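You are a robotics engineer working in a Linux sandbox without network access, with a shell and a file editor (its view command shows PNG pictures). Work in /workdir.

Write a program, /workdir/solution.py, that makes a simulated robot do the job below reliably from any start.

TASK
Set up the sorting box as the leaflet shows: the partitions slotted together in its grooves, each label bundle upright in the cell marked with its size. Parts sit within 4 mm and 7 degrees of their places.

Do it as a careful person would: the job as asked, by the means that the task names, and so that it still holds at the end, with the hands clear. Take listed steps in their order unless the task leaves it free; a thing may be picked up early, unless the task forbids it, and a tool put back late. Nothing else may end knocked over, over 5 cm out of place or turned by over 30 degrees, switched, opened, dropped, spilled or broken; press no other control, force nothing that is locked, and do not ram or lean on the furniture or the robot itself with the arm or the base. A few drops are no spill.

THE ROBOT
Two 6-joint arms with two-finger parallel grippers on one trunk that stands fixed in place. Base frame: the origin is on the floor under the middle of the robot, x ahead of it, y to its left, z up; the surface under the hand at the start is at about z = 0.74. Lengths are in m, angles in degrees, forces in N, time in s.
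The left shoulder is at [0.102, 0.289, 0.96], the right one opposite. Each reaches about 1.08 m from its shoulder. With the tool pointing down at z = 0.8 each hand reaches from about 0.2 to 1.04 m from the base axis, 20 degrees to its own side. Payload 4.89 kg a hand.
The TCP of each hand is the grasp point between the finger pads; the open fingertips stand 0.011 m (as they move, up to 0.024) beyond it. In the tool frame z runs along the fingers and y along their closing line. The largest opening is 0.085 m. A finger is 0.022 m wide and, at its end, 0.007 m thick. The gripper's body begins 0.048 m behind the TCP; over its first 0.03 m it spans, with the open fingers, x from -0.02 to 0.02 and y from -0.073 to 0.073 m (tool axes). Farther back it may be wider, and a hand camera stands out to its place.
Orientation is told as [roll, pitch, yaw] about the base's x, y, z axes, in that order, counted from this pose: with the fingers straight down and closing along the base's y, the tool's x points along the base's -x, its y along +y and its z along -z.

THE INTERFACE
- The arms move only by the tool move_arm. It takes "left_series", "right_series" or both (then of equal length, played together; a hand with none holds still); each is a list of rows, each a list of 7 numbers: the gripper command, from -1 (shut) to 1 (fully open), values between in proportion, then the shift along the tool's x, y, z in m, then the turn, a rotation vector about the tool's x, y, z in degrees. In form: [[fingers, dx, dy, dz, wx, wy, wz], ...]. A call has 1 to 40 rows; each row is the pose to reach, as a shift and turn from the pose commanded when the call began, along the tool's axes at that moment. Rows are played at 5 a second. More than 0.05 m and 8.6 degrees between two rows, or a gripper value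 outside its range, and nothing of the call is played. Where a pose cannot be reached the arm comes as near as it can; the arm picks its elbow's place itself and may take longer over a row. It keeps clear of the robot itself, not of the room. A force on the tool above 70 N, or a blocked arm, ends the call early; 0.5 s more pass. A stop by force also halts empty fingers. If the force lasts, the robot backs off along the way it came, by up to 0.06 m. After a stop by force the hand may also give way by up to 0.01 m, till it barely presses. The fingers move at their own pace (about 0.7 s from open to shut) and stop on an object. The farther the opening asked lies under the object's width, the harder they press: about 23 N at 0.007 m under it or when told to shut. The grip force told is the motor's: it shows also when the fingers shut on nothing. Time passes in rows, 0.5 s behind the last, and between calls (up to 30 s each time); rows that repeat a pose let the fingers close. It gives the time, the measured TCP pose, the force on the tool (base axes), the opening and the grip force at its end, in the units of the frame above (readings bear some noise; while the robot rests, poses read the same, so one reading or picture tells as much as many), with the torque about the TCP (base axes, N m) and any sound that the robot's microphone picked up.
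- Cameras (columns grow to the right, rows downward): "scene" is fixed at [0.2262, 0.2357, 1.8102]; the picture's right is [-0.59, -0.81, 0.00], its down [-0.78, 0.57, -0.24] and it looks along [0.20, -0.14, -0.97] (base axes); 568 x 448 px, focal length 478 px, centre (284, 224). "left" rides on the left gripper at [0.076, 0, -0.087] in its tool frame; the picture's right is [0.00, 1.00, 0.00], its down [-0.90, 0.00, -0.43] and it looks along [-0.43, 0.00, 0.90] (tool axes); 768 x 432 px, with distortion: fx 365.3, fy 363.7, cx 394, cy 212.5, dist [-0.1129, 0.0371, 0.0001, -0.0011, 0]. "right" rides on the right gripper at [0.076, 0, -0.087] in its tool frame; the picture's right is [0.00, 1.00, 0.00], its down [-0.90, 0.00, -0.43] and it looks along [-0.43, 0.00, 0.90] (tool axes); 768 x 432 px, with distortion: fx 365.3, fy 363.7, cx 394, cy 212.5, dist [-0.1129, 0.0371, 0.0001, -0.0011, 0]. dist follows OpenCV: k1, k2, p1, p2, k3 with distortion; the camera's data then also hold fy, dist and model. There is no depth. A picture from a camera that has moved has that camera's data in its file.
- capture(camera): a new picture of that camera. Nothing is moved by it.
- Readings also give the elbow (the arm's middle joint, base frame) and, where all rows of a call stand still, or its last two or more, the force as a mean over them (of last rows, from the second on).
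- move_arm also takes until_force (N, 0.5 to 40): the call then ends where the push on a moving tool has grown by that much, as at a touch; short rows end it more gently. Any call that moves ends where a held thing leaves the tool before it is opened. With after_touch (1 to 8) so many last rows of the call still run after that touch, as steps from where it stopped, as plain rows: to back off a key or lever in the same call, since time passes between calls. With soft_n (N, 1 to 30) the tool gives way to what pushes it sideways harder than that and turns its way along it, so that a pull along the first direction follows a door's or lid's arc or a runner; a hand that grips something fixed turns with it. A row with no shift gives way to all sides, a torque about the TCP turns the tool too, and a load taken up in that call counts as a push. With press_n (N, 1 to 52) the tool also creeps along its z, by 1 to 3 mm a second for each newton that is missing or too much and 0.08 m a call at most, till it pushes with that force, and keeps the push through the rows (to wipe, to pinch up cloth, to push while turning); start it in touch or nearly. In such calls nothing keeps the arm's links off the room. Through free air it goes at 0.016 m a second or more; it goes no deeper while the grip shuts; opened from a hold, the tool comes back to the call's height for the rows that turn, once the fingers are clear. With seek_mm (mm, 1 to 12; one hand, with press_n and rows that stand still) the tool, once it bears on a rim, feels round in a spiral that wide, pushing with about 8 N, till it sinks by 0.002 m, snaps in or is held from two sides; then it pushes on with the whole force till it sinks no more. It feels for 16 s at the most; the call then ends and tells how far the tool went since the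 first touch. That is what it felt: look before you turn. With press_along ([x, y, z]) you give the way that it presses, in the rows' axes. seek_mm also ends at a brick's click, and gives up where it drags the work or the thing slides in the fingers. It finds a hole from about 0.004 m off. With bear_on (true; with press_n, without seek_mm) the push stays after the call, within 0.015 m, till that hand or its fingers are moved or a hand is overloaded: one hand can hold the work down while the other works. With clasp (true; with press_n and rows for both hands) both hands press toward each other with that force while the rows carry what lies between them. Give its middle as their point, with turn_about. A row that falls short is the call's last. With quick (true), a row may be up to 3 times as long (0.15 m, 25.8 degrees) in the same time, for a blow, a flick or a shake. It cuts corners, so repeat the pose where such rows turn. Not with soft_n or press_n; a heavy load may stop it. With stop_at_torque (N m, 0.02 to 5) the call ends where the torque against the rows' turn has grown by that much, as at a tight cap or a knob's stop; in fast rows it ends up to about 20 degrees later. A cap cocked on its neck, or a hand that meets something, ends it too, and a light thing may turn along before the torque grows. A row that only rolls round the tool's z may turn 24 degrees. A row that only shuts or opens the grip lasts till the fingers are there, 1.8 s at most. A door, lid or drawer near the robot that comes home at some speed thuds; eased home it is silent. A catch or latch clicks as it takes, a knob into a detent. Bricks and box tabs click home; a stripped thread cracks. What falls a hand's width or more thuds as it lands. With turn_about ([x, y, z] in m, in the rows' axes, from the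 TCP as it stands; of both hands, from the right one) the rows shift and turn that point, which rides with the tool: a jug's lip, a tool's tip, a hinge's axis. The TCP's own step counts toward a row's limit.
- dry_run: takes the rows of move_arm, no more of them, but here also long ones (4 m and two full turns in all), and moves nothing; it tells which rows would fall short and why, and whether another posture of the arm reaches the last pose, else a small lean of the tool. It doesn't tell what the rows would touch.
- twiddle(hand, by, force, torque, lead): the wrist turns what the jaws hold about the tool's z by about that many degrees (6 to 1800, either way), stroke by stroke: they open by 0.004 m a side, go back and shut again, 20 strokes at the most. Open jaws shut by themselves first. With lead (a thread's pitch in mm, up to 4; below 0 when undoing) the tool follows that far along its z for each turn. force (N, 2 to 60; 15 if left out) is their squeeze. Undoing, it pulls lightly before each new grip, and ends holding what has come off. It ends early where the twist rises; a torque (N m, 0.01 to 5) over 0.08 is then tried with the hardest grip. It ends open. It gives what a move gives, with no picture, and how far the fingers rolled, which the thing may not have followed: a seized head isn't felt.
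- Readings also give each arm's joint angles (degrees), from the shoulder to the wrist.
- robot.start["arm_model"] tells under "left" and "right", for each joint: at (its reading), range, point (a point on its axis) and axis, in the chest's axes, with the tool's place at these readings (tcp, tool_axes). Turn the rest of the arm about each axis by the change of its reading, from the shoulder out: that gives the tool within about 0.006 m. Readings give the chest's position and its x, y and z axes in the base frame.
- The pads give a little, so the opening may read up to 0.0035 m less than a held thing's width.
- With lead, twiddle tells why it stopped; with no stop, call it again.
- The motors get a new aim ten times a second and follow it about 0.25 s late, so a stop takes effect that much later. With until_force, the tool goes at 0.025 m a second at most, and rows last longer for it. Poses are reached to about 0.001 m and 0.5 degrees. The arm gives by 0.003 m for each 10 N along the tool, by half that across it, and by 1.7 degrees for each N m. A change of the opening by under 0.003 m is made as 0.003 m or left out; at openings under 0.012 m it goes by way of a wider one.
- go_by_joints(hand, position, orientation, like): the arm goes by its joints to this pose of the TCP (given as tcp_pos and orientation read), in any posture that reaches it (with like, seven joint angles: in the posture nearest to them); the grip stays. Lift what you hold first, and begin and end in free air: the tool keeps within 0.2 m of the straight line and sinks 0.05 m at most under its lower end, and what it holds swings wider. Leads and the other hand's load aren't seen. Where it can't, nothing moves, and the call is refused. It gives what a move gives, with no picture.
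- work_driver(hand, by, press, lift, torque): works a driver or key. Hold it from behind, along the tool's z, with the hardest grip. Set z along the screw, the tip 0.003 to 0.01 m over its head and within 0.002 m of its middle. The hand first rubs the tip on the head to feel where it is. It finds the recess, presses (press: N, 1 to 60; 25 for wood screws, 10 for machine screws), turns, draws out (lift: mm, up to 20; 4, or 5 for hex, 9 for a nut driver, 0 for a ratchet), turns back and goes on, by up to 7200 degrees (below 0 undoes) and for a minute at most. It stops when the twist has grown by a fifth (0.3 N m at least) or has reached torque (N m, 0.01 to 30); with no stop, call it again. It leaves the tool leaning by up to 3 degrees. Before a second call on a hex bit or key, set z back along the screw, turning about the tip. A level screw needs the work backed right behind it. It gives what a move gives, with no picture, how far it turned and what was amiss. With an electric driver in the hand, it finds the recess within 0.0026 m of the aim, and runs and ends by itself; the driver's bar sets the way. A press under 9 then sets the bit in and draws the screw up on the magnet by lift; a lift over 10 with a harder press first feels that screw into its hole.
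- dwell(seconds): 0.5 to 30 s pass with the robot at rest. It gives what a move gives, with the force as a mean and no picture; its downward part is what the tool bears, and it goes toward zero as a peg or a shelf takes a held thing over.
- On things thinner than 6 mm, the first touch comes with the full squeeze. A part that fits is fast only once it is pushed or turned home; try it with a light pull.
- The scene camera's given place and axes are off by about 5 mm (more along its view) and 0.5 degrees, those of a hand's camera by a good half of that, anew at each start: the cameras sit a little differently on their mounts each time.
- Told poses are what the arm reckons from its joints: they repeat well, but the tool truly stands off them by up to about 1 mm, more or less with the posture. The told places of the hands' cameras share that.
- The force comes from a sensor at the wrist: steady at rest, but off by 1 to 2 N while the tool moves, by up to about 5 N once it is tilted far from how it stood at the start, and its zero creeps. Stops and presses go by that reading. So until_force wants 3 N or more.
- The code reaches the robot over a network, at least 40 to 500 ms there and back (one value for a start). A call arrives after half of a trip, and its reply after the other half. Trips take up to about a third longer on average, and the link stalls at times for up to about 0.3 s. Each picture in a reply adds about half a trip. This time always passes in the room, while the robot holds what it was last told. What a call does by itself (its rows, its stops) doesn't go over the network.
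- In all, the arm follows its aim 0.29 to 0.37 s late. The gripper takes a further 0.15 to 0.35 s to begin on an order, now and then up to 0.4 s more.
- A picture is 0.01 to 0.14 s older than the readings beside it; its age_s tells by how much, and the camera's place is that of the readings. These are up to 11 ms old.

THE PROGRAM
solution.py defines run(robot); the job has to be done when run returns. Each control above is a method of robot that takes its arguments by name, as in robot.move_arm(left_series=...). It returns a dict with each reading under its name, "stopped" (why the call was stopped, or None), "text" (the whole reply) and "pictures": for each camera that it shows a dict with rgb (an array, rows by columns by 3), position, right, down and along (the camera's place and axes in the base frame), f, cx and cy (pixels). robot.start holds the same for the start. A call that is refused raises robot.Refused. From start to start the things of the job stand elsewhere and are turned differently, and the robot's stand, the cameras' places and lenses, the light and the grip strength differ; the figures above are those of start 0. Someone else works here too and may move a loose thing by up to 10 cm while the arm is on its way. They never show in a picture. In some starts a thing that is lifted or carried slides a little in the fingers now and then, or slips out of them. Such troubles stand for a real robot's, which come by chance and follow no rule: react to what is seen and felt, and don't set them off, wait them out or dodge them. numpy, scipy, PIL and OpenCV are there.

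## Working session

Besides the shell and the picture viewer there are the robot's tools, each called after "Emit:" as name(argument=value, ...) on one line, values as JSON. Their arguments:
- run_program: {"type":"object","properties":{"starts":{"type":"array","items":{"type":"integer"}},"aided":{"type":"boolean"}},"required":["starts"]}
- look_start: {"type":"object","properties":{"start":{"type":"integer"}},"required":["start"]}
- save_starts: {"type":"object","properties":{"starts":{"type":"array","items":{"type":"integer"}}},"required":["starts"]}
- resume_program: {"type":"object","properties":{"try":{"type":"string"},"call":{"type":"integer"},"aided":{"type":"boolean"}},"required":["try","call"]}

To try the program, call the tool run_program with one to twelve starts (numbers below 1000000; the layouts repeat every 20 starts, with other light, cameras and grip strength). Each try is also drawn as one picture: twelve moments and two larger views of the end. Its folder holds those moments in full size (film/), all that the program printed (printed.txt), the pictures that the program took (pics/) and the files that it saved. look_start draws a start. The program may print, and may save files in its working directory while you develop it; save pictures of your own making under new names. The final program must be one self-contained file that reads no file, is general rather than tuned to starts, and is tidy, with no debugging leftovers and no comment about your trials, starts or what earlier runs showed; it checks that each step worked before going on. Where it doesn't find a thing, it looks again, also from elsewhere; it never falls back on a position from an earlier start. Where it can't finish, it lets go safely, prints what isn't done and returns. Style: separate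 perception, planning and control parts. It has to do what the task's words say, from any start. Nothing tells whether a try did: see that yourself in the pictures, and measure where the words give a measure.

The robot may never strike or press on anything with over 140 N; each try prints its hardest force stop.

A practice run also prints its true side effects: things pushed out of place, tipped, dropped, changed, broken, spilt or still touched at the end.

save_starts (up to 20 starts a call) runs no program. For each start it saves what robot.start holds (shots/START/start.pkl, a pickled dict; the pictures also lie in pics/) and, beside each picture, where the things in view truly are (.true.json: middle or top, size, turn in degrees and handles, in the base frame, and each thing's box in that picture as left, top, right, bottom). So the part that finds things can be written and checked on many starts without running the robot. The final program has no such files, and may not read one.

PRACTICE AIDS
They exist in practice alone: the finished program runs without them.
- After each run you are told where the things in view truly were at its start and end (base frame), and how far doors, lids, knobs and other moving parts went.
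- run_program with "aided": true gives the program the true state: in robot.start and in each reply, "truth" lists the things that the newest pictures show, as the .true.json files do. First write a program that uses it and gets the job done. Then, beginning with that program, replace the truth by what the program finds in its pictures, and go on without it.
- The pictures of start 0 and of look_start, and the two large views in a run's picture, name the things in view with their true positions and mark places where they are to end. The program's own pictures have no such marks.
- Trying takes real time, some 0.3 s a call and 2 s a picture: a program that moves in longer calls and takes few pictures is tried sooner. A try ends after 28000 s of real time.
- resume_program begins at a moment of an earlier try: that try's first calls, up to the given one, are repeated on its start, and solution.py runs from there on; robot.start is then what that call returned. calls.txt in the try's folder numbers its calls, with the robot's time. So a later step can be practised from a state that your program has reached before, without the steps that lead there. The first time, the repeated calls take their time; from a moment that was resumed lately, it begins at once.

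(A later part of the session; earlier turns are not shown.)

```bash
cd /workdir && cat src/50_control.py src/30_view.py
```

```text
# ======================================================================================
# Control
# ======================================================================================

class Mishap(Exception):
    """A step has not turned out as planned."""


class Arm:
    """One arm with its gripper and camera; aim is the pose that it was last told to take."""

    def __init__(self, robot, side):
        self.robot, self.side, self.camera = robot, side, Camera()
        self.part, self.grasp, self.has_lost_part = None, None, False
        self.read(robot.start)
        self.aim, self.grip = self.pose, FULL_OPENING
        self.first_posture = list(robot.start[f"{side}_joint angles"])

    def read(self, reply):
        angles = Rotation.from_euler("xyz", reply[f"{self.side}_orientation"], degrees=True)
        self.pose = pose(reply[f"{self.side}_tcp_pos"], angles.as_matrix() @ TOOL_DOWN)
        self.opening = min(reply[f"{self.side}_opening"], FULL_OPENING)
        if self.part and self.opening < PLATE / 2:
            self.has_lost_part = True

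    def catch_up(self):
        """Reads the arm anew: a hard stop of the other one may have moved it."""
        self.read(self.robot.dwell(seconds=0.5))
        if gap(self.aim, self.pose)[0] > 3 * MM:
            self.aim = self.pose

    @property
    def solid(self):
        return self.pose, gripper_blocks(self.opening)

    @property
    def load(self):
        """The held part at its present place."""
        return self.part.at(self.pose @ self.grasp.hold)

    def hold(self, part, grasp=None):
        """Notes what the hand holds from now on."""
        for thing, held in ((self.part, False), (part, True)):
            if thing:
                thing.held = held
        self.part, self.grasp, self.has_lost_part = part, grasp, False

    # ---- rows

    def path(self, targets, step, degrees):
        """Poses from the aim through the targets, the way round that keeps the wrist in its range."""
        def state(tool):
            lean, yaw = lean_and_yaw(tool)
            unwound = arm_heading(tool, self.side) + wrist_angle(tool, self.side)
            return np.r_[tool[:3, 3], lean, unwound + wrapped(yaw - unwound)]

        states = []
        for start, end in itertools.pairwise(map(state, (self.aim, *targets))):
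            shift, lean, yaw = map(np.linalg.norm, np.split(end - start, (3, 6)))
            count = max(shift / step, (lean + yaw) / degrees)
            states += list(np.linspace(start, end, int(np.ceil(count)) + 1)[1:])
        return [pose(s[:3], turn(s[3:6], 1) @ tool_rotation(s[6])) for s in states]

    def series(self, poses):
        """Poses as the rows of a call; their turn goes on smoothly beyond half a circle."""
        twists = [to_twist(inverse(self.aim) @ p) for p in poses]
        for before, twist in itertools.pairwise(twists):
            if np.linalg.norm(twist[3:] - before[3:]) > np.pi:
                twist[3:] -= 2 * np.pi * unit(twist[3:])
        fingers = 2 * float(self.grip) / FULL_OPENING - 1
        rows = [[fingers, *twist[:3].tolist(), *np.degrees(twist[3:]).tolist()] for twist in twists]
        return {f"{self.side}_series": rows}

    def play(self, poses, **options):
        """Sends poses as rows. Tells whether the hand got to the last one unhindered."""
        for first in range(0, len(poses), 21):
            batch = poses[first:first + 21]
            reply = self.robot.move_arm(**self.series(batch), **options)
            self.read(reply)
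            distance, angle = gap(batch[-1], self.pose)
            hindered = reply["stopped"] or distance > 0.02 or angle > 5
            self.aim = self.pose if hindered else batch[-1]
            slipped = "left the tool" in (reply["stopped"] or "")
            if self.part and (slipped or self.has_lost_part):
                self.has_lost_part = True
                raise Mishap(f"the {self.part.name} has slipped out of the fingers")
            if reply["stopped"] and not slipped and "until_force" not in options:
                raise Mishap(f"the {self.side} arm was stopped on its way")
            if hindered:
                return False
        self.aim = self.aim @ from_twist(0.15 * to_twist(inverse(self.aim) @ self.pose))
        return distance < 3 * MM and angle < 2

    # ---- motions

    def move(self, *targets, step=0.04, degrees=8, **options):
        return self.play(self.path(targets, step, degrees) + [targets[-1]] * 2, **options)

    def feel(self, *targets, step=3 * MM, force=5):
        """Moves slowly and stops at a touch. Tells whether it got there without one."""
        return self.move(*targets, step=step, degrees=1.5, until_force=force)

    def stops_to(self, target, height):
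        """Up to the height, across, and down to the target."""
        return [raised(p, max(0, height - p[2, 3])) for p in (self.aim, target)] + [target]

    def travel(self, target, height=0):
        """Goes through free air, and makes up for the drift of a long way. Tells if it got there."""
        arrived = self.move(*self.stops_to(target, height))
        if 2 * MM < gap(self.pose, target)[0] < 0.02:
            self.aim = pose(self.pose[:3, 3], self.aim[:3, :3])
            arrived = self.move(target)
        return arrived

    def unwind(self, target):
        """Goes to a pose by its joints, into the posture that it had at the start."""
        angles = Rotation.from_matrix(target[:3, :3] @ TOOL_DOWN).as_euler("xyz", degrees=True)
        try:
            self.read(self.robot.go_by_joints(hand=self.side, position=target[:3, 3].tolist(),
                                              orientation=angles.tolist(), like=self.first_posture))
        except self.robot.Refused:
            raise Mishap(f"the {self.side} arm is stuck") from None
        self.aim = self.pose

    def reaches(self, target, height=0):
        """Whether the arm could travel to a pose; nothing moves."""
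        poses = self.path(self.stops_to(target, height), 0.1, 30) + [target]
        return "fall short" not in self.robot.dry_run(**self.series(poses))["text"]

    def rise(self, height):
        """Goes straight up to a height, gently at first."""
        for top, step in ((min(height, self.aim[2, 3] + 0.02), 0.005), (height, 0.02)):
            if top > self.aim[2, 3] + 2 * MM:
                self.move(raised(self.aim, top - self.aim[2, 3]), step=step)

        self.grip = min(opening, FULL_OPENING)
        self.play([self.aim] * 5)

    def let_go(self, opening, distance=APPROACH):
        """Opens and draws the fingers back."""
        self.hold(None)
        self.set_grip(opening)
        self.move(backed(self.aim, distance), step=0.01)

    def close_on(self, place, grasp):
        """Brings the open fingers round a part in this pose and shuts them. Tells if they have it."""
        tool = place @ inverse(grasp.hold)
        touched = not self.feel(backed(tool, -grasp.sink), step=4 * MM)
        if gap(self.pose, tool)[0] < 2.5 * MM + grasp.sink:
            if touched:
                self.move(backed(self.aim, 1.5 * MM))
            self.set_grip(0)
            if max(grasp.width - 5 * MM, PLATE / 2) < self.opening < grasp.width + 4 * MM:
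                return True
        self.let_go(grasp.opening)
        return False


# ======================================================================================
# Perception
# ======================================================================================

PERFECT, SURE, FAIR, LIKELY, POSSIBLE = 0.95, 0.8, 0.7, 0.6, 0.45    # qualities of a fit
FIRM, ARM_SLACK, MOUNT_SLACK = spread(1e-4, 1e-5), spread(0.25, 0.03), spread(3, 0.3)


class Camera:
    """A hand camera: how it truly sits on its mount and how it tints the picture."""

    def __init__(self):
        self.fix = np.eye(4)
        self.gains = None


def white_balance(image):
    """Gains that make the table and the leaflet grey, at a standard brightness."""
    pixels = image[::4, ::4].reshape(-1, 3)
    gains = np.ones(3, np.float32)
    for tint in (0.35, 0.2, 0.12):
        balanced = pixels * gains
        grey = (balanced.min(1) > (1 - tint) * balanced.max(1)) & (pixels.max(1) < 250)
        grey &= pixels.mean(1) > 0.55 * np.percentile(pixels.mean(1), 95)
        if grey.sum() > 200:
            level = np.median(pixels[grey], axis=0)
            gains = level.mean() / level * np.clip(165 / level.mean(), 0.7, 1.5) ** 0.5
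    return gains.astype(np.float32)


def colour_evidence(image):
    """For each pixel and colour, from 100 (surely that colour) to -100 (surely not)."""
    hue, saturation, value = cv2.split(cv2.cvtColor(image, cv2.COLOR_RGB2HSV))
    hue = (hue + 60) % 360 - 60
    brightness, noise = np.log(value + 1), 2 / (value + 1)
    glare = 0.03 * np.clip((value - 165) / 40, 0, 1)    # bright spots lose red: they pale and turn yellow
    layers = []
    for hues, saturations, values in COLOUR_RANGES.values():
        excess = np.maximum.reduce([
            np.maximum(hues[0] - hue, hue - hues[1] - 120 * glare / (saturation + 0.01)) / (4 + 60 * noise),
            (np.maximum(saturations[0] - glare - saturation, saturation - saturations[1]) - noise) / 0.06,
            np.maximum(np.log(values[0] + 1) - brightness, brightness - np.log(values[1] + 1)) / 0.2])
        layers.append((100 - 100 * np.clip(excess, 0, 2)).astype(np.int8))
    return np.stack(layers, -1)


class View:
    """One picture with its place; hands are the grippers that may hide things in it."""

    def __init__(self, picture, camera, hands):
        axes = np.column_stack([picture["right"], picture["down"], picture["along"]])
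        self.told = pose(picture["position"], Rotation.from_matrix(axes).as_matrix())
        self.camera, self.hands = camera, hands
        self.pose = self.told @ camera.fix
        self.focal = np.array([picture["f"], picture.get("fy", picture["f"])], np.float32)
        self.centre = np.array([picture["cx"], picture["cy"]], np.float32)
        self.distortion = [float(k) for k in picture.get("dist", np.zeros(5))]
        self.height, self.width = picture["rgb"].shape[:2]
        self.image = cv2.GaussianBlur(picture["rgb"].astype(np.float32), (0, 0), 0.8)
        if camera.gains is None:
            camera.gains = white_balance(self.image)

    def evidence(self):
        return colour_evidence(self.image * self.camera.gains)

    def rays(self):
        """The lines of sight through every fourth pixel, at depth 1 in the camera's axes."""
        pixels = grid([(1.5, 1.5), (self.width, self.height)], 4).transpose(1, 0, 2)
        flat = cv2.undistortPoints(((pixels - self.centre) / self.focal).reshape(-1, 1, 2), np.eye(3),
                                   np.array(self.distortion)).reshape(pixels.shape)
        return np.dstack([flat, np.ones(pixels.shape[:2])])

    def depth_map(self, solids):
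        """Depth of some solids at every fourth pixel."""
        targets = apply(self.pose, self.rays)
        depth = np.full(targets.shape[:2], np.inf)
        for solid in solids:
            depth = np.minimum(depth, first_hit(*solid, self.eye, targets, 0.5 * MM))
        return depth

    @property
    def eye(self):
        return self.pose[:3, 3]

    def pixels(self, local):
        """Pixels of points given in the camera's axes; far outside for what it cannot see."""
        k1, k2, p1, p2, k3 = self.distortion
        depth = np.maximum(local[..., 2], 1e-3)
        x, y = local[..., 0] / depth, local[..., 1] / depth
        r2 = np.minimum(x * x + y * y, 3)
        radial = 1 + r2 * (k1 + r2 * (k2 + r2 * k3))
        bent = np.stack([x * radial + 2 * p1 * x * y + p2 * (r2 + 2 * x * x),
                         y * radial + 2 * p2 * x * y + p1 * (r2 + 2 * y * y)], -1)
        return np.where((r2 < 3)[..., None], bent * self.focal + self.centre, -1000)

    def project(self, points):
        return self.pixels(apply(inverse(self.pose), points))

    def contains(self, pixels, margin=3):
        return ((pixels[..., 0] >= margin) & (pixels[..., 0] < self.width - 1 - margin)
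                & (pixels[..., 1] >= margin) & (pixels[..., 1] < self.height - 1 - margin))

    def colours_at(self, pixels):
        table = pixels.reshape(len(pixels), -1, 2).astype(np.float32)
        values = cv2.remap(self.image, table, None, cv2.INTER_CUBIC, borderMode=cv2.BORDER_REPLICATE)
        return values.reshape(pixels.shape[:-1] + (3,))

    def sees(self, thing, points, others):
        """Which of the thing's points lie in the picture with nothing in front of them."""
        seen = self.contains(self.project(points))
        seen &= first_hit(*thing.solid, self.eye, points, -0.45 * MM) > 1
        length = np.linalg.norm(points - self.eye, axis=1)
        for solid in self.hands + [other.solid for other in others]:
            seen &= (1 - first_hit(*solid, self.eye, points, 1 * MM)) * length < 2 * MM
        return seen


def edge_pixels(view, points, tangents):
    """Where edges are expected in the picture, with the directions along and across them."""
    pixels = view.project(points)
    along = unit(view.project(points + tangents * MM) - pixels)
    return pixels, along, along[:, ::-1] * (1, -1)


def find_edges(view, points, tangents, reach):
    """Looks across each expected edge for the true one. Gives its pixel, normal and contrast."""
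    pixels, along, across = edge_pixels(view, points, tangents)
    steps = np.arange(-reach - 1, reach + 1.1, 0.5)
    probes = (pixels[:, None, None] + steps[:, None, None] * across[:, None, None]
              + np.array([-1.5, 0, 1.5])[:, None] * along[:, None, None])
    profile = view.colours_at(probes).mean(2)
    slope, steps = np.linalg.norm(profile[:, 2:] - profile[:, :-2], axis=-1), steps[1:-1]
    inner = slope[:, 1:-1]
    peaks = (inner >= slope[:, :-2]) & (inner > slope[:, 2:])
    merit = peaks * np.sqrt(inner) * np.exp(-0.5 * (steps[1:-1] / reach) ** 2)
    rows, best = np.arange(len(points)), merit.argmax(1)
    a, b, c = (slope[rows, best + k] for k in range(3))
    offset = steps[best + 1] + 0.25 * np.clip((a - c) / (a - 2 * b + c - 1e-9), -1, 1)
    return pixels + offset[:, None] * across, across, b * peaks[rows, best]


def visible_edges(view, thing, others):
    points = apply(thing.pose, thing.shape.edge_points)
    seen = view.sees(thing, points, [other for other in others if other is not thing])
    return seen, points[seen], thing.shape.edge_tangents[seen] @ thing.pose[:3, :3].T


def align(view, thing, others):
    """Turns a view that may be many pixels off, so that a thing's edges fall on strong ones."""
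    pixels, _, across = edge_pixels(view, *visible_edges(view, thing, others)[1:])
    if len(pixels):
        shifts = np.array(list(itertools.product(np.arange(-24, 25, 1.5), repeat=2)))
        moved = pixels + shifts[:, None]
        contrast = np.linalg.norm(view.colours_at(moved + across) - view.colours_at(moved - across), axis=-1)
        x, y = shifts[np.minimum(contrast, 25).mean(1).argmax()] / view.focal
        view.pose = view.pose @ from_twist(np.array([0, 0, 0, y, -x, 0]))


def refine(views, priors, others=(), reaches=(4, 3, 2, 2), slack=FIRM, mount_slack=FIRM):
    """Moves things until their edges lie on those in the pictures.

    priors maps each thing to the spread by which it may leave its pose, in its own axes. With
    slack each view may give a little as well, and with mount_slack the camera on its mount.
    """
    things, camera = list(priors), views[0].camera
    spreads = np.hstack([*priors.values(), *[slack] * len(views), mount_slack])
    state = np.zeros((len(spreads) // 6, 6))
    starts, mount = [thing.pose for thing in things], camera.fix
    offsets = [inverse(view.told @ view.camera.fix) @ view.pose if slack is FIRM else np.eye(4)
               for view in views]

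    def settle():
        for thing, start, twist in zip(things, starts, state):
            thing.pose = start @ from_twist(twist)
        camera.fix = mount @ from_twist(state[-1])
        for view, offset, twist in zip(views, offsets, state[len(things):]):
            view.pose = view.told @ view.camera.fix @ offset @ from_twist(twist)

    for reach in reaches:
        matches = []
        for (i, thing), (j, view) in itertools.product(enumerate(things), enumerate(views)):
            seen, points, tangents = visible_edges(view, thing, [*things, *others])
            if len(points):
                matches.append((i, j, thing.shape.edge_points[seen],
                                *find_edges(view, points, tangents, reach)))
        for _ in range(3):
            settle()
            normal, pull = np.diag(spreads ** -2.0), -state.ravel() / spreads ** 2
            for i, j, local, found, across, contrast in matches:
                view, points = views[j], apply(things[i].pose, local)
                error = ((view.project(points) - found) * across).sum(1)
                slope = np.stack([((view.project(points + d * 1e-5) - found) * across).sum(1) - error
                                  for d in (X, Y, Z)], 1) / 1e-5
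                jacobian = np.zeros((len(points), len(state), 6))
                for k, frame, sign in ((i, things[i].pose, 1), (len(things) + j, view.pose, -1),
                                       (-1, view.pose, -1)):
                    direction = slope @ frame[:3, :3]
                    lever = apply(inverse(frame), points)
                    jacobian[:, k] = sign * np.hstack([direction, np.cross(lever, direction)])
                jacobian = jacobian.reshape(len(points), -1)
                scale = max(0.25 * reach, np.median(np.abs(error)))
                weight = np.clip((contrast - 1.5) / 8, 0, 1) / (1 + (error / scale) ** 2)
                normal += jacobian.T @ (jacobian * weight[:, None])
                pull -= jacobian.T @ (error * weight)
            scaled = np.linalg.solve(normal * np.outer(spreads, spreads), pull * spreads)
            state += (scaled * spreads).reshape(-1, 6)
        settle()


def edge_support(views, thing, others=()):
    """The share of the thing's visible edge points that the pictures bear out, and their number."""
    hits = []
    for view in views:
        _, points, tangents = visible_edges(view, thing, others)
        if len(points):
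            found, _, contrast = find_edges(view, points, tangents, 2)
            hits += list((np.linalg.norm(found - view.project(points), axis=1) < 1.2) & (contrast > 2.5))
    return (np.mean(hits) if hits else 0.0), len(hits)
```

```bash
cd /workdir && cat src/20_models.py dev/debug.py dev/lg.sh
```

```text
# ======================================================================================
# Models of the things (given in millimetres)
# ======================================================================================

SIZES = {"S": "yellow", "M": "green", "L": "blue", "XL": "red", "XXL": "orange", "XXXL": "white"}
CELLS = dict(zip(SIZES, [(x, y) for y in (18, -18) for x in (-48, 0, 48)]))
# Ranges of hue (degrees), saturation and brightness under white light.
COLOUR_RANGES = {
    "yellow": ((41, 53), (0.48, 1), (30, 999)), "green": ((124, 142), (0.34, 1), (22, 999)),
    "blue": ((207, 227), (0.42, 1), (25, 999)), "red": ((-7, 12), (0.42, 1), (25, 999)),
    "orange": ((22, 32), (0.64, 1), (35, 999)), "white": ((-999, 999), (0, 0.15), (80, 999)),
    "black": ((-999, 999), (0, 0.16), (0, 62)), "wood": ((19, 38), (0.27, 0.62), (45, 999)),
    "pale wood": ((35, 46), (0.17, 0.48), (55, 999)), "dark wood": ((13, 24), (0.24, 0.7), (22, 135)),
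    "mat": ((151, 169), (0.2, 0.42), (20, 999)), "table": ((-999, 999), (0, 0.17), (68, 999))}
COLOURS = list(COLOUR_RANGES)
# Width and strokes of the printed letters, for a height of 1.
LETTERS = {
    "S": (0.97, [[(0.77, 0.75), (0.67, 0.89), (0.48, 0.93), (0.28, 0.89), (0.19, 0.74), (0.29, 0.6),
                  (0.68, 0.45), (0.81, 0.29), (0.71, 0.12), (0.48, 0.07), (0.25, 0.11), (0.14, 0.26)]]),
    "M": (1.21, [[(0.19, 0.05), (0.2, 0.92), (0.3, 0.92), (0.6, 0.08), (0.91, 0.92), (1.01, 0.92),
                  (1.02, 0.05)]]),
    "L": (0.89, [[(0.2, 0.95), (0.2, 0.08), (0.78, 0.08)]]),
    "X": (0.97, [[(0.14, 0.05), (0.8, 0.95)], [(0.17, 0.95), (0.83, 0.05)]])}
FLOOR, RIM = 12 * MM, 46 * MM
CROSS_GROOVES = (-24 * MM, 24 * MM)
BUNDLE_HALF = np.array([21, 15, 24]) * MM
PLATE, PLATE_HEIGHT = 3 * MM, 34 * MM
UPSIDE_DOWN = pose(Z * PLATE_HEIGHT, turn(X, 180))    # a partition, within the same outline
TABLE_HEIGHT, BOARD_THICKNESS, RAIL_HEIGHT = 0.74, 9 * MM, 8 * MM


class Shape:
    """What a thing is made of: solid blocks, visible edges and coloured patches.

    rests are the rotations in which it can lie on a level surface; with only one, it never tips.
    aliases are poses, in its own axes, with much the same outline; its marks tell them apart.
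    """

    def __init__(self, blocks, lines, patches, rests, aliases=(), marks=()):
        self.blocks, self.lines, self.patches, self.rests = blocks, lines, patches, rests
        self.aliases, self.marks = aliases, marks
        self.play = spread(5, (10, 10, 8)) if len(rests) > 1 else spread((5, 5, 0.5), (0.1, 0.1, 8))
        self.corners = np.vstack([corners(b) for b in blocks])
        self.middle = (self.corners.min(0) + self.corners.max(0)) / 2
        self.skin = skin(blocks, 5 * MM)
        points, tangents = [], []
        for a, b in np.array(lines, float) * MM:
            count = max(1, int(np.linalg.norm(b - a) / (2.5 * MM)) - 1)
            points += [a + (b - a) * (k + 1) / (count + 1) for k in range(count)]
            tangents += [unit(b - a)] * count
        self.edge_points, self.edge_tangents = np.array(points), np.array(tangents)
        self.spots = np.vstack([spots for spots, _, _ in patches])
        self.spot_normals = np.vstack([[normal] * len(spots) for spots, normal, _ in patches])
        self.spot_colours = np.hstack([[COLOURS.index(colour)] * len(spots)
                                       for spots, _, colour in patches])
        self.main_colours = np.flatnonzero(np.bincount(self.spot_colours) > len(self.spots) / 4)


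def patch(xs, ys, zs, normal, colour):
    return np.array(list(itertools.product(xs, ys, zs)), float) * MM, normal, colour


def mark(points, normal, ink):
    """Points on a face, its normal, and how far each point stands out from the rest."""
    return points, normal, unit((ink - ink.mean()).ravel())


def lettering(text, height, middle, right, up):
    """Text printed on a face, as a mark."""
    starts = np.cumsum([0] + [LETTERS[letter][0] for letter in text])
    scale = min(height, 25 / starts[-1])
    strokes = [(np.add(stroke, (start - starts[-1] / 2, -0.5)) * scale + (14, 8)) * 8
               for letter, start in zip(text, starts) for stroke in LETTERS[letter][1]]
    canvas = cv2.polylines(np.zeros((129, 225), np.float32), [np.int32(s + 0.5) for s in strokes], False, 1,
                           int(1.6 * scale))
    ink = cv2.GaussianBlur(canvas, (0, 0), 5)[::4, 8:-8:4]
    rows, columns = np.indices(ink.shape).reshape(2, -1, 1) / 2
    return mark((middle + (columns - 13) * right + (rows - 8) * up) * MM, np.cross(right, up), ink)


def slot_marks():
    """The slots of the long partition, as they show on its top and on its faces."""
    sides = [([0], [34], Z), ([1.5], [28, 30, 32], Y), ([-1.5], [28, 30, 32], -Y)]
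    bands = [(x, *patch(x / MM + np.arange(-9, 9.1, 0.5), *side, None)[:2])
             for x in CROSS_GROOVES for side in sides]
    return [mark(points, normal, np.clip(3 - np.abs(points[:, 0] - x) / MM, 0, 1))
            for x, points, normal in bands]


def loop(points):
    return list(zip(points, points[1:] + points[:1]))


def rectangle(x, y, half_x, half_y, z):
    return loop([(x + a * half_x, y + b * half_y, z) for a, b in ((1, 1), (-1, 1), (-1, -1), (1, -1))])


def box_shape():
    """Origin in the middle of the underside, x along the rows from S to L."""
    blocks = [block((-79.5, 79.5), (-43.5, 43.5), (0, 12))]
    lines = rectangle(0, 0, 79.5, 43.5, 46) + rectangle(0, 0, 79.5, 43.5, 0)
    patches = []
    for s in (-1, 1):
        blocks += [block((-79.5, 79.5), (s * 34.5, s * 43.5), (0, 46)),
                   block((s * 70.5, s * 79.5), (-43.5, 43.5), (0, 46))]
        lines += [((s * 79.5, y, 0), (s * 79.5, y, 46)) for y in (-43.5, 43.5)]
        lines += [((x - 20, s * 34.5, 46), (x + 20, s * 34.5, 46)) for x in (-48, 0, 48)]
        lines += [((s * 70.5, y - 14, 46), (s * 70.5, y + 14, 46)) for y in (-18, 18)]
        patches += [patch(np.linspace(-76, 76, 14), [s * 40], [46], Z, "wood"),
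                    patch([s * 76], np.linspace(-28, 28, 6), [46], Z, "wood")]
    for size, (x, y) in CELLS.items():
        lines += rectangle(x, y, 19, 13, 12.3)
        patches += [patch([x - 15, x - 5, x + 5, x + 15], [y - 10, y + 10], [12.3], Z, SIZES[size])]
    return Shape(blocks, lines, patches, [turn(Z, 0)])


def bundle_shape(size, colour):
    """Origin in the middle, z towards the lettered top, x across the coloured band."""
    lines, patches = [], []
    for x in (-21, -15.1, 15.1, 21):
        y, z = (14.7, 23.7) if abs(x) == 21 else (15, 24)
        lines += loop([(x, y, z), (x, -y, z), (x, -y, -z), (x, y, -z)])
    for a, b in itertools.product((-1, 1), repeat=2):
        lines += [((-15, a * 15, b * 24), (15, a * 15, b * 24))]
    for s in (-1, 1):
        patches += [patch([-12, 0, 12], [-12, 12], [s * 24], s * Z, colour),
                    patch([-13, 13], [-7, 7], [s * 24], s * Z, colour),
                    patch([-18, 18], [-12, -4, 4, 12], [s * 24], s * Z, "black"),
                    patch([-12, 0, 12], [s * 15], [-21.5, -9, 9, 22], s * Y, colour),
                    patch([-18, 18], [s * 15], [-21, -10, 0, 10, 21], s * Y, "black"),
                    patch([s * 21], [-12, 0, 12], [-21, -7, 7, 21], s * X, "black")]
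    rests = [turn(X, 0), turn(X, 90), turn(Y, 90)]
    aliases = [pose(rotation=turn(axis, 180)) for axis in (Z, X, Y)]
    marks = [lettering(size, 13, Z * 24, X, Y)]
    marks += [lettering(size, 10.7, s * Y * 15 + Z * 15, -s * X, Z) for s in (-1, 1)]
    return Shape([block((-21, 21), (-15, 15), (-24, 24))], lines, patches, rests, aliases, marks)


def partition_shape(half_outline, blocks, colour, patches, *details):
    """Origin in the middle of the lower edge, x along it, z up; the outline is mirrored in x."""
    outline = half_outline + [(-x, z) for x, z in reversed(half_outline)]
    lines, sides = [], []
    for s in (-1, 1):
        lines += [line for line in loop([(x, s * 1.5, z) for x, z in outline])
                  if np.linalg.norm(np.subtract(*line)) > 6]
        sides += [patch(xs, [s * 1.5], zs, s * Y, colour) for xs, zs in patches]
    tops = [patch(xs, [0], [max(zs) + 2], Z, colour) for xs, zs in patches]
    return Shape(blocks, lines, sides + tops, [turn(X, 0), turn(X, 90), turn(X, -90)], *details)


def holder_shape(half):
    """The two rails between which a partition stands at first."""
    blocks = [block((-half, half), (s * 2, s * 9), (0, 8)) for s in (-1, 1)]
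    lines = rectangle(0, 0, half, 9, 8) + rectangle(0, 0, half, 9, 0)
    tops = patch(np.linspace(3 - half, half - 3, 8), [-5.5, 5.5], [8], Z, "wood")
    return Shape(blocks, lines, [tops], [turn(Z, 0)])


def racked_shape(plate, holder):
    """A partition together with its holder."""
    showing = [(spots[spots[:, 2] > RAIL_HEIGHT], *rest) for spots, *rest in plate.patches]
    return Shape(plate.blocks + holder.blocks, plate.lines + holder.lines, showing + holder.patches,
                 holder.rests)


BOX = box_shape()
BUNDLES = {size: bundle_shape(size, colour) for size, colour in SIZES.items()}
LONG = partition_shape(
    [(20, 34), (22, 32), (22, 17), (26, 17), (26, 32), (28, 34), (70.5, 34), (73, 31.5), (73, 2),
     (71, 0)],
    [block((-73, 73), (-1.5, 1.5), (0, 34))], "pale wood",
    [([-70, -58, -45, -32, -16, -5, 5, 16, 32, 45, 58, 70], [3, 13, 23, 32])],
    [pose(X * x * MM) @ flip for x in range(-8, 9, 2) for flip in (np.eye(4), UPSIDE_DOWN)], slot_marks())
CROSS = partition_shape(
    [(11, 43), (14, 34), (34.5, 34), (37, 31.5), (37, 2), (35, 0), (4, 0), (2, 2), (2, 17)],
    [block((-37, 37), (-1.5, 1.5), (0, 34)), block((-12.5, 12.5), (-1.5, 1.5), (34, 43))],
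    "dark wood", [([-34, -26, -18, 18, 26, 34], [3, 13, 23, 32]), ([-8, 8], [13, 27, 41])])
HOLDERS = {LONG: holder_shape(60), CROSS: holder_shape(30.5)}
RACKED = {plate: racked_shape(plate, holder) for plate, holder in HOLDERS.items()}

FULL_OPENING = 85 * MM
CAMERA_IN_TOOL = np.array([76, 0, -87]) * MM


def fingertip(opening):
    """How far the fingertips stand beyond the TCP; they swing forward as they close."""
    return np.sqrt(0.0575 ** 2 - (0.037 - (FULL_OPENING - opening) / 2) ** 2) - 0.033


def gripper_blocks(opening):
    """The hand in its tool frame: pads first, then links, palm, wrist and camera."""
    inner, tip = opening / 2 / MM, fingertip(opening) / MM
    blocks = [block((-11, 11), (s * inner, s * (inner + 7)), (tip - 38, tip)) for s in (-1, 1)]
    for s in (-1, 1):
        blocks += [block((-8, 8), (s * (inner + 7), s * (inner + 13)), (tip - 38, tip - 6)),
                   block((-19, 19), (s * inner, s * (inner + 16)), (tip - 48, tip - 37)),
                   block((-14, 14), (s * inner, s * (inner + 32)), (tip - 58, tip - 43)),
                   block((-19, 19), (s * 0.6 * inner, s * (52 + inner / 2)), (-92, tip - 56))]
    return blocks + [block((-20, 20), (-42, 42), (-103, -48)), block((-56, -30), (-18, 18), (-122, -85)),
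                     block((-38, 38), (-38, 38), (-190, -103)), block((64, 98), (-16, 16), (-117, -84))]


class Thing:
    """A shape at a place. A part also has a seat: its pose in the finished box, in the box's axes.

    The pose is None while it is not known. While a hand holds the part, it is where it was taken.
    """

    def __init__(self, name, shape, place=None, seat=None):
        self.name, self.shape, self.pose, self.seat = name, shape, place, seat
        self.held = False

    @property
    def is_bundle(self):
        return self.shape in BUNDLES.values()

    @property
    def middle(self):
        return apply(self.pose, self.shape.middle)

    @property
    def solid(self):
        return self.pose, self.shape.blocks

    def at(self, place):
        return Thing(self.name, self.shape, place, self.seat)


def parts_in_order():
    """The parts in the order of the leaflet."""
    parts = [Thing("long partition", LONG, seat=pose(Z * FLOOR))]
    parts += [Thing(f"{name} cross partition", CROSS, seat=pose((x, 0, FLOOR), turn(Z, 90)))
              for name, x in zip(("left", "right"), CROSS_GROOVES)]
    parts += [Thing(f"bundle {size}", BUNDLES[size], seat=pose((x * MM, y * MM, FLOOR + BUNDLE_HALF[2])))
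              for size, (x, y) in CELLS.items()]
    return parts




# ---------------------------------------------------------------- development hooks
import time as _time, pickle as _pickle, traceback as _tb
np.set_printoptions(precision=1, suppress=True, linewidth=200)
_LOG = open("log.txt", "w"); _N = [0]; _JOB = [None]; _T = [0.0]; _CALLS = []
def _log(*a): print("%6.1f" % _T[0], *a, file=_LOG, flush=True)
def _tw(p):
    t = to_twist(p); return "%s %s" % (t[:3] * 1e3, np.degrees(t[3:]))
def _draw(views, things, tag):
    ims = []
    for view in views:
        im = np.clip(view.image, 0, 255).astype(np.uint8)[:, :, ::-1].copy()
        for t in things:
            if t is None or t.pose is None: continue
            _, p, _ = visible_edges(view, t, _JOB[0].scene.others(t))
            for u in view.project(p): cv2.circle(im, tuple(np.round(u * 16).astype(int)), 8, (255, 0, 255), -1, cv2.LINE_AA, 4)
        ims.append(im[::-1, ::-1])
    while len(ims) % 2: ims.append(ims[0] * 0)
    _N[0] += 1
    cv2.imwrite("dbg_%03d_%s.jpg" % (_N[0], tag), np.vstack([np.hstack(ims[i:i + 2]) for i in range(0, len(ims), 2)]))
    return "dbg%d" % _N[0]
def _wrap(owner, name, after=None, before=None):
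    f = getattr(owner, name) if not isinstance(owner, dict) else owner[name]
    def g(*a, **k):
        if before: before(*a, **k)
        r = f(*a, **k)
        if after: after(r, *a, **k)
        return r
    if isinstance(owner, dict): owner[name] = g
    else: setattr(owner, name, g)
def _keep(kind, r, views, thing, others, *rest):
    _CALLS.append(dict(kind=kind, t=_T[0], views=[(v.n, v.pose, v.hands, v.camera.gains) for v in views], name=thing.name, racked=thing.shape in RACKED.values(), pose=thing.pose,
                       others=[(o.name, o.shape is HOLDERS[LONG], o.pose) for o in others], rest=rest, found=r[0] and r[0].pose, q=r[1]))
_G = globals()
_wrap(_G, "follow", lambda r, v, t, *a: (_log("   follow", t.name, "q%.2f" % r[1], _tw(inverse(t.pose) @ r[0].pose)), _keep("follow", r, v, t, *a)))
_wrap(_G, "search", lambda r, v, t, *a: (_log("   search", t.name, "q%.2f" % r[1], r[0] and _tw(r[0].pose)), _keep("search", r, v, t, *a)))
_wrap(_G, "search_fallen", lambda r, v, t, *a: (_log("   search_fallen", t.name, "q%.2f" % r[1], r[0] and _tw(r[0].pose), _draw(v, [r[0]], "fallen")), _keep("fallen", r, v, t, *a)))
_wrap(Planner, "move", lambda r, s, p: _log("  plan", s.side, p.name, r and ("grasp", _tw(r.grasp.hold), round(r.grasp.width * 1e3), round(r.grasp.opening * 1e3), "cost %.1f" % r.grasp.cost, r.rest is not None and _tw(r.rest))))
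_wrap(_G, "release_height", lambda r, *a: _log("  release height %.1f" % (r * 1e3)))
_wrap(Scene, "calibrate", lambda r, s, v: _log("  calibrate", r, "fix", _tw(v[0].camera.fix), "box", _tw(s.box.pose), edge_support(v, s.box, s.others(s.box))))
_wrap(Scene, "take_stock", lambda r, s, v: _log("  stock", _draw(v, [s.box] + s.others(s.box), "stock"), "missing", [p.name for p in s.parts if p.pose is None]))
_wrap(Scene, "track_held", lambda r, s, v, p, c: _log("  held vs seat", r, _tw(inverse(s.seat_of(p)) @ p.pose), _draw(v, [s.box, p], "held")))
_wrap(Scene, "track", lambda r, s, v, p, *a: len(v) <= 4 and p.pose is not None and _log("  track", p.name, r, "seated", s.is_seated(p), _tw(inverse(s.seat_of(p)) @ p.pose), _draw(v, [p], "track") if len(v) <= 2 or not r else ""))
_STATES = []
def _state(s, p):
    sc = s.scene; _STATES.append(dict(t=_T[0], side=s.side, part=p.name, box=sc.box.pose, parts=[q.pose for q in sc.parts], holders=[(h.shape is HOLDERS[LONG], h.pose) for h in sc.holders], overview=[(v.n, v.pose, v.hands, v.camera.gains) for v in sc.overview]))
_wrap(Planner, "move", None, _state)
_wrap(Lookout, "view", lambda r, s, *a: setattr(r, "n", s.robot.n))
_wrap(Mishap, "__init__", None, lambda s, *a: _log("MISHAP", *a))
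for _o, _ns in ((Job, ("pick", "insert", "set_down", "install", "put_aside", "hand_over", "recover", "finish")), (Lookout, ("survey", "look_at", "look_round", "search_for", "inspect"))):
    for _n in _ns:
        _wrap(_o, _n, None, (lambda n: lambda s, *a, **k: _log(">", n, *[x.name if isinstance(x, Thing) else x.side for x in a if isinstance(x, (Thing, Arm))]))(_n))
_SAB = {}; _PLAN = {}; _PHASE = [None]
def _sabotage(arm, k):
    """_PLAN[name] = (phase, share): opens the fingers on the way."""
    if arm.side != "left" or not arm.part or arm.part.name not in _PLAN or _PHASE[0] != "insert": return False
    phase, share = _PLAN[arm.part.name]; rows = k["left_series"]
    if (phase == "entry") != ("until_force" in k): return False
    del _PLAN[arm.part.name]; n = max(1, int(len(rows) * share)); wide = 2 * (arm.grasp.width + 0.012) / FULL_OPENING - 1
    tail = (rows + [rows[-1]] * 5)[n:n + 4]
    k["left_series"] = rows[:n] + [[wide, *r[1:]] for r in tail] + [[wide, *tail[-1][1:]]] * 3 + [[-1, *tail[-1][1:]]] * 6
    k.pop("until_force", None); print("SABOTAGE", arm.part.name, phase, round(share, 2)); return True
def _plan_sabotage(robot):
    rng = np.random.default_rng(int(abs(sum(robot.start["left_tcp_pos"]) + sum(robot.start["right_tcp_pos"])) * 1e4) + _SAB.get("seed", 0))
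    for part in parts_in_order():
        if rng.random() < _SAB.get("bundle" if part.is_bundle else "partition", 0):
            _PLAN[part.name] = ("entry" if rng.random() < _SAB.get("entry", 0) else "carry", rng.uniform(*_SAB.get("share", (0, 0.8))))
    if rng.random() < _SAB.get("box", 0):
        _MOVES[parts_in_order()[rng.integers(9)].name] = turn(Z, rng.uniform(0, 360)) @ X * rng.choice([0.008, 0.015, 0.025, 0.048, 0.07, 0.1])
_MOVES = {}
def _fake_move(job):
    shift = _MOVES.pop(job.arm.part.name, None)
    if shift is not None:
        job.scene.move_box(shifted(job.scene.box.pose, shift)); print("SABOTAGE box belief", job.arm.part.name, shift * 1e3); _log("SABOTAGE box belief", shift * 1e3)
_wrap(Job, "insert", None, _fake_move)
_wrap(Job, "insert", None, lambda s: _PHASE.__setitem__(0, "insert"))
_wrap(Job, "advance", None, lambda s, p: _PHASE.__setitem__(0, None))
_wrap(Job, "recover", None, lambda s: _PHASE.__setitem__(0, None))
_UNWOUND = set()
def _unwind(s, arm):
    if _SAB.get("unwind") and _T[0] > 60 and arm.side not in _UNWOUND and gap(arm.aim, PARKING[arm.side])[0] > 0.1:
        _UNWOUND.add(arm.side); arm.unwind(PARKING[arm.side]); print("UNWOUND", arm.side, _tw(inverse(PARKING[arm.side]) @ arm.pose))
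_wrap(Lookout, "park", None, _unwind)
class _Robot:
    def go_by_joints(s, **k):
        s.n += 1; r = s.r.go_by_joints(**k); _T[0] = r["time"]; _log("     #%d go_by_joints" % s.n, k["hand"], r[k["hand"] + "_joint angles"], r["stopped"]); return r
    def dwell(s, **k):
        s.n += 1; r = s.r.dwell(**k); _T[0] = r["time"]; return r
    def __init__(s, robot): s.r = robot; s.start = robot.start; s.Refused = robot.Refused; s.n = 0; s.caps = []
    def __getattr__(s, name): return getattr(s.r, name)
    def capture(s, **k):
        s.n += 1; r = s.r.capture(**k); j = _JOB[0]
        s.caps.append(dict(n=s.n, side=k["camera"], hands=[(a.pose, a.opening) for a in (j.arm, j.helper)]))
        _log("     #%d capture" % s.n, k["camera"]); return r
    def dry_run(s, **k):
        s.n += 1; r = s.r.dry_run(**k)
        if "fall short" in r["text"]: _log("     #%d dry" % s.n, r["text"][:150])
        return r
    def move_arm(s, **k):
        side = "left" if "left_series" in k else "right"; arm = _JOB[0].arm if side == "left" else _JOB[0].helper
        dropped = _sabotage(arm, k)
        s.n += 1; r = s.r.move_arm(**k); _T[0] = r["time"]
        if dropped: r["stopped"] = "SABOTAGE drop"
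        row = np.array(k[side + "_series"][-1]); aim = arm.aim @ from_twist(np.r_[row[1:4], np.radians(row[4:])]); arm.read(r)
        _log("     #%d %s rows %d%s at" % (s.n, side[0], len(k[side + "_series"]), " feel" * ("until_force" in k)), arm.pose[:3, 3] * 1e3, "off", _tw(inverse(aim) @ arm.pose), "op %.1f" % (arm.opening * 1e3),
             "F", np.array(r[side + "_contact_force"]), "j7 %.0f" % r[side + "_joint angles"][-1], (r["stopped"] or "")[:70], *["%s: %s" % (key, str(r[key])[:80]) for key in r if "sound" in key or "reach" in key or "heard" in key])
        return r
_wrap(Job, "__init__", lambda r, s, *a: _JOB.__setitem__(0, s))
_run = run
def run(robot):
    t0 = _time.process_time(); robot = _Robot(robot); _plan_sabotage(robot)
    try: _run(robot)
    except Exception: print(_tb.format_exc()[-1500:])
    _pickle.dump(robot.caps, open("caps.pkl", "wb")); _pickle.dump(_CALLS, open("fits.pkl", "wb")); _pickle.dump(_STATES, open("states.pkl", "wb"))
    print("calls", robot.n, "pics", len(robot.caps), "cpu %.0f" % (_time.process_time() - t0))
#!/bin/bash
# condensed log: lg.sh dir [from_time] [to_time]   (env P = pattern, W = width)
awk -v a=${2:-0} -v b=${3:-99999} '$1>=a && $1<=b' $1/log.txt | grep -E "${P:-stopped|search|held vs|track|plan|release|MISHAP|> |calib|sound|stock|dry|reach}" | sed -E 's/ +/ /g; s/\[ /[/g; s/ \]/]/g; s/ partition//; s/bundle //; s/stopped in row ([0-9]+) \([a-z ]+\): the /STOP\1 /' | uniq | cut -c1-${W:-160}
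```

```bash
cd /workdir && cat src/35_search.py; cat runs/022_start100/printed.txt
```

```text
class Matcher:
    """Rates poses of a shape by how well its colours match some pictures, or over how large an area."""

    def __init__(self, views, shape, others, by_area=False):
        self.views, self.shape, self.others = views, shape, others
        self.rate = self.coverage if by_area else self.match
        self.depths = [view.depth_map(view.hands + [other.solid for other in others]) for view in views]
        for view, depth in zip(views, self.depths):    # a twin's colours tell nothing
            twins = view.depth_map([other.solid for other in others if other.shape is shape])
            depth[np.isfinite(twins) & (twins <= depth)] = 0
        self.random = np.random.default_rng(0)

    @staticmethod
    def look_up(view, depth, local):
        """Columns and rows of points, and whether nothing known stands in front of them."""
        pixels = view.pixels(local)
        inside = view.contains(pixels, 1)
        columns, rows = np.moveaxis(np.where(inside[..., None], pixels + 0.5, 0).astype(int), -1, 0)
        return columns, rows, inside & (depth[rows // 4, columns // 4] > local[..., 2] - 3 * MM)

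    def tally(self, poses):
        """For each pose the evidence for its colours, and the areas of it that are seen and hidden."""
        if len(poses) > 2000:
            return np.hstack([self.tally(poses[k:k + 2000]) for k in range(0, len(poses), 2000)])
        spots, normals = self.shape.spots.astype(np.float32), self.shape.spot_normals.astype(np.float32)
        sums = np.zeros((3, len(poses)))
        for view, depth in zip(self.views, self.depths):
            relative = (inverse(view.pose) @ poses).astype(np.float32)
            turned = relative[:, :3, :3].transpose(0, 2, 1)
            local = spots @ turned + relative[:, None, :3, 3]
            facing = np.maximum(-((normals @ turned) * unit(local)).sum(-1) - 0.1, 0)
            columns, rows, seen = self.look_up(view, depth, local)
            evidence = view.evidence[rows, columns, self.shape.spot_colours] / np.float32(100)
            sums += [(facing * share).sum(1) for share in (seen * evidence, seen, ~seen)]
        return sums

    def match(self, poses):
        """From 1 for a full match to -1; what cannot be seen draws the rating towards 0."""
        evidence, seen, hidden = self.tally(poses)
        return evidence / (seen + 0.15 * hidden + 1e-6)

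    def coverage(self, poses):
        """How much of the pictures each pose accounts for."""
        evidence, seen, _ = self.tally(poses)
        return evidence - 0.3 * seen

    def likely(self, places, radius, anywhere):
        """Which places have the shape's main colours close by in most pictures that show them.

        Unless anywhere is set, colours do not count where a known thing lies in the picture.
        """
        votes, counts = np.zeros(len(places)), np.zeros(len(places))
        for view, depth in zip(self.views, self.depths):
            local = apply(inverse(view.pose), places)
            columns, rows, seen = self.look_up(view, depth, local)
            free = (np.isinf(depth) | anywhere).repeat(4, 0).repeat(4, 1)[:view.height, :view.width]
            close = seen.copy()
            for colour in self.shape.main_colours:
                mask = cv2.medianBlur(((view.evidence[..., colour] > 30) & free).astype(np.uint8), 3)
                distance = cv2.distanceTransform(1 - mask, cv2.DIST_L2, 3)
                close &= distance[rows, columns] * local[:, 2] / view.focal[0] < radius
            votes += close
            counts += seen
        return (votes >= 0.6 * counts) & (votes >= min(2, len(self.views)))

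    def climb(self, poses, spreads, rounds=10, keep=3):
        """Improves poses by random steps that shrink, and drops the weaker ones on the way."""
        centre = pose(self.shape.middle)
        for scale in np.geomspace(1, 0.15, rounds):
            twists = self.random.normal(size=(len(poses), 40, 6)) * spreads * scale
            twists *= self.random.random(twists.shape) < 0.6
            twists[:, 0] = 0
            steps = np.tile(np.eye(4), (len(poses) * 40, 1, 1))
            steps[:, :3, :3] = Rotation.from_rotvec(twists[..., 3:].reshape(-1, 3)).as_matrix()
            steps[:, :3, 3] = twists[..., :3].reshape(-1, 3)
            trials = poses[:, None] @ centre @ steps.reshape(-1, 40, 4, 4) @ inverse(centre)
            ratings = self.rate(trials.reshape(-1, 4, 4)).reshape(-1, 40)
            order = np.argsort(-ratings.max(1))[:max(keep, int(len(poses) * 0.75))]
            poses = trials[order, ratings.argmax(1)[order]]
        return poses[:keep]

    def collides(self, thing):
        """Whether a part in this pose would share its room with the table or a known thing."""
        points = apply(thing.pose, thing.shape.skin)
        return points[:, 2].min() < TABLE_HEIGHT - 5 * MM or any(
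            distance_to(*other.solid, points).min() < -4 * MM
            or other.shape is thing.shape and np.linalg.norm(other.middle - thing.middle) < 8 * MM
            for other in self.others)

    def quality(self, thing):
        """Joins the match of colours and the support of edges; about 1 for a right pose."""
        if thing.shape is not BOX and self.collides(thing):
            return 0.0
        support, count = edge_support(self.views, thing, self.others)
        colours = self.match(thing.pose[None])[0]
        return (0.5 * colours + 0.7 * support - 0.1) * min(1, count / 40)

    def best(self, thing, poses, spreads):
        """Fits each pose to the edges. Gives the best one as a thing, and its quality."""
        fits = []
        for trial in map(thing.at, poses):
            refine(self.views, {trial: spreads}, self.others)
            fits.append((trial, self.quality(trial)))
        return max(fits, key=lambda fit: fit[1])

    def best_of_many(self, thing, poses, starts, keep):
        """Like best, for rough guesses by the thousand: only the good and distinct ones go on."""
        if not len(poses):
            return None, 0.0
        ranked, chosen = poses[np.argsort(-self.rate(poses))[:60 * starts]], []
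        while len(ranked) and len(chosen) < starts:
            chosen.append(ranked[0])
            near = np.linalg.norm(ranked[:, :3, 3] - ranked[0, :3, 3], axis=1) < 0.015
            alike = np.abs(np.einsum("kij,ij->kj", ranked[:, :3, :3], ranked[0, :3, :3])).min(1) > 0.94
            ranked = ranked[~(near & alike)]
        poses = self.climb(np.array(chosen), self.shape.play, keep=keep)
        if self.shape is CROSS:    # only the edges of its tab tell which way up it is
            poses = [*poses, *(poses @ UPSIDE_DOWN)]
        return self.best(thing, poses, self.shape.play)

    def polish(self, thing, quality):
        """Gets a fit off neighbouring edges, by fitting anew from poses all round it."""
        play = self.shape.play
        steps = [from_twist(size * step) for size in (0.6, -0.6, 1.5, -1.5) for step in np.diag(play)]
        for _ in range(3 if quality > POSSIBLE else 0):
            found = self.best(thing, thing.pose @ np.array(steps), play)
            if found[1] < quality + 0.02:
                break
            thing, quality = found
        return thing, quality


def settled_poses(shape, rotations, places, ground):
    """The shape in each rotation, lowered over each place (x, y) until it meets the ground."""
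    outline = np.vstack([shape.corners, shape.skin[::len(shape.skin) // 40]]) - shape.middle
    poses = np.tile(np.eye(4), (len(rotations), len(places), 1, 1))
    for batch, rotation in zip(poses, rotations):
        points = outline @ rotation.T
        heights = (ground(places[:, None] + points[:, :2]) - points[:, 2]).max(-1)
        batch[:, :3, :3] = rotation
        batch[:, :3, 3] = np.c_[places, np.broadcast_to(heights, len(places))] - rotation @ shape.middle
    return poses.reshape(-1, 4, 4)


def search(views, thing, others, area, level):
    """Looks all over an area for a thing that rests on a level. Gives it and its quality."""
    matcher, shape = Matcher(views, thing.shape, others), thing.shape
    places = grid(area, 10 * MM if shape is BOX else 7 * MM).reshape(-1, 2)
    radius = max(0.025, np.ptp(shape.corners[:, 1]) * 0.6)
    places = places[matcher.likely(np.c_[places, np.full(len(places), level + 0.02)], radius, False)]
    places = places[matcher.random.permutation(len(places))[:900]]
    yaws = range(0, 360 if shape is BOX else 180, 15 if thing.is_bundle else 10)
    rotations = [turn(Z, yaw) @ rest for rest in shape.rests for yaw in yaws]
    return matcher.best_of_many(thing, settled_poses(shape, rotations, places, lambda _: level), 24, 5)


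def search_fallen(views, thing, others, area, level):
    """Looks for a thing that may lie in any way on or among the others. Gives it and its quality."""
    matcher, shape = Matcher(views, thing.shape, others, by_area=True), thing.shape
    cells = grid(np.add(area, [[-0.08], [0.08]]), 2 * MM)
    floor, sky = np.dstack([cells, np.full(cells.shape[:2], level)]), np.r_[np.mean(area, 0), level + 10]
    hits = np.min([np.minimum(first_hit(*other.solid, sky, floor), 1) for other in others], axis=0)
    relief = cv2.erode(level + 10 * (1 - hits), np.ones((3, 3)))

    def ground(points):
        return relief[tuple(np.moveaxis((points - cells[0, 0]) / (2 * MM) + 0.5, -1, 0).astype(int))]

    rotations = [*Rotation.random(500, random_state=0).as_matrix(),
                 *(turn(Z, yaw) @ rest for rest in shape.rests for yaw in range(0, 180, 10))]
    poses = settled_poses(shape, rotations, grid(area, 7 * MM).reshape(-1, 2), ground)
    likely = matcher.likely(poses[:, :3, :3] @ shape.middle + poses[:, :3, 3], 0.012, True)
    return matcher.polish(*matcher.best_of_many(thing, poses[likely], 60, 12))


def search_swung(views, load, others, pivot):
    """Looks for a held part that has swung, mostly about the pivot's y. Gives it and its quality."""
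    matcher = Matcher(views, load.shape, others, by_area=True)
    twists = matcher.random.normal(size=(4000, 6)) * spread(4, (10, 35, 10))
    poses = pivot @ np.array([from_twist(twist) for twist in twists]) @ inverse(pivot) @ load.pose
    return matcher.polish(*matcher.best_of_many(load, poses, 30, 8))


def follow(views, thing, others, spreads):
    """Finds a thing again close to its pose. Gives it and its quality."""
    matcher = Matcher(views, thing.shape, others)
    found = matcher.best(thing, [thing.pose], spreads)
    if found[1] < SURE:
        poses = matcher.climb(np.tile(thing.pose, (6, 1, 1)), spreads)
        other = matcher.best(thing, poses, spreads)
        if other[1] > found[1] + 0.1:
            return other
    return found


def legibility(views, thing, others):
    """Evidence that the thing's marks are where its pose puts them; below 0 if they are not."""
    evidence = 0.0
    for view, (points, normal, ink) in itertools.product(views, thing.shape.marks):
        points = apply(thing.pose, points)
        sight = view.eye - points.mean(0)
        facing = unit(sight) @ thing.pose[:3, :3] @ normal
        if facing > 0.25 and view.sees(thing, points[::len(points) // 12], others).mean() > 0.85:
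            colours = np.log(view.colours_at(view.project(points)).clip(1))
            if thing.is_bundle:    # print is dark
                contrast = -colours.max(-1)
            else:    # a slot shows whatever is behind it
                contrast = np.abs(colours - np.median(colours, axis=0)).max(-1)
            likeness = contrast @ ink / np.sqrt(len(ink) * (contrast.var() + 0.03 ** 2))
            evidence += (likeness - 0.3) * facing ** 2 / (sight @ sight)
    return evidence


def right_way_round(views, part, others):
    """The part's pose, or one with much the same outline that its marks bear out clearly better."""
    def merit(trial):
        shift = np.linalg.norm(trial.middle - part.middle)
        return legibility(views, trial, others) + 3 * (trial is part) - shift / (2 * MM)

    return max([part, *(part.at(part.pose @ alias) for alias in part.shape.aliases)], key=merit).pose


SABOTAGE long partition carry 0.06
Trying again: the long partition has slipped out of the fingers.
Trying again: the long partition has slipped out of the fingers.
SABOTAGE left cross partition entry 0.35
Trying again: the left cross partition has slipped out of the fingers.
SABOTAGE bundle S carry 0.94
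Trying again: the bundle S has slipped out of the fingers.
SABOTAGE box belief bundle M [-47.5   6.9   0. ]
Trying again: the box is not where it was.
Trying again: the fingers have missed the bundle XL.
Trying again: the bundle XL does not go in.
Trying again: the bundle XL does not go in.
Trying again: the bundle XL does not go in.
Trying again: the bundle XXL does not go in.
Trying again: the bundle XXL does not go in.
Trying again: the bundle XXL does not go in.
Trying again: the bundle XXL does not go in.
Trying again: the bundle XXL does not go in.
Trying again: the bundle XXXL has slipped out of the fingers.
Going on for now: the bundle XXL is not to be found.
Going on for now: the bundle XXL is not to be found.
Giving up: not all parts are in their seats.
Not in place: bundle S, bundle XXL
calls 1686 pics 598 cpu 487
```

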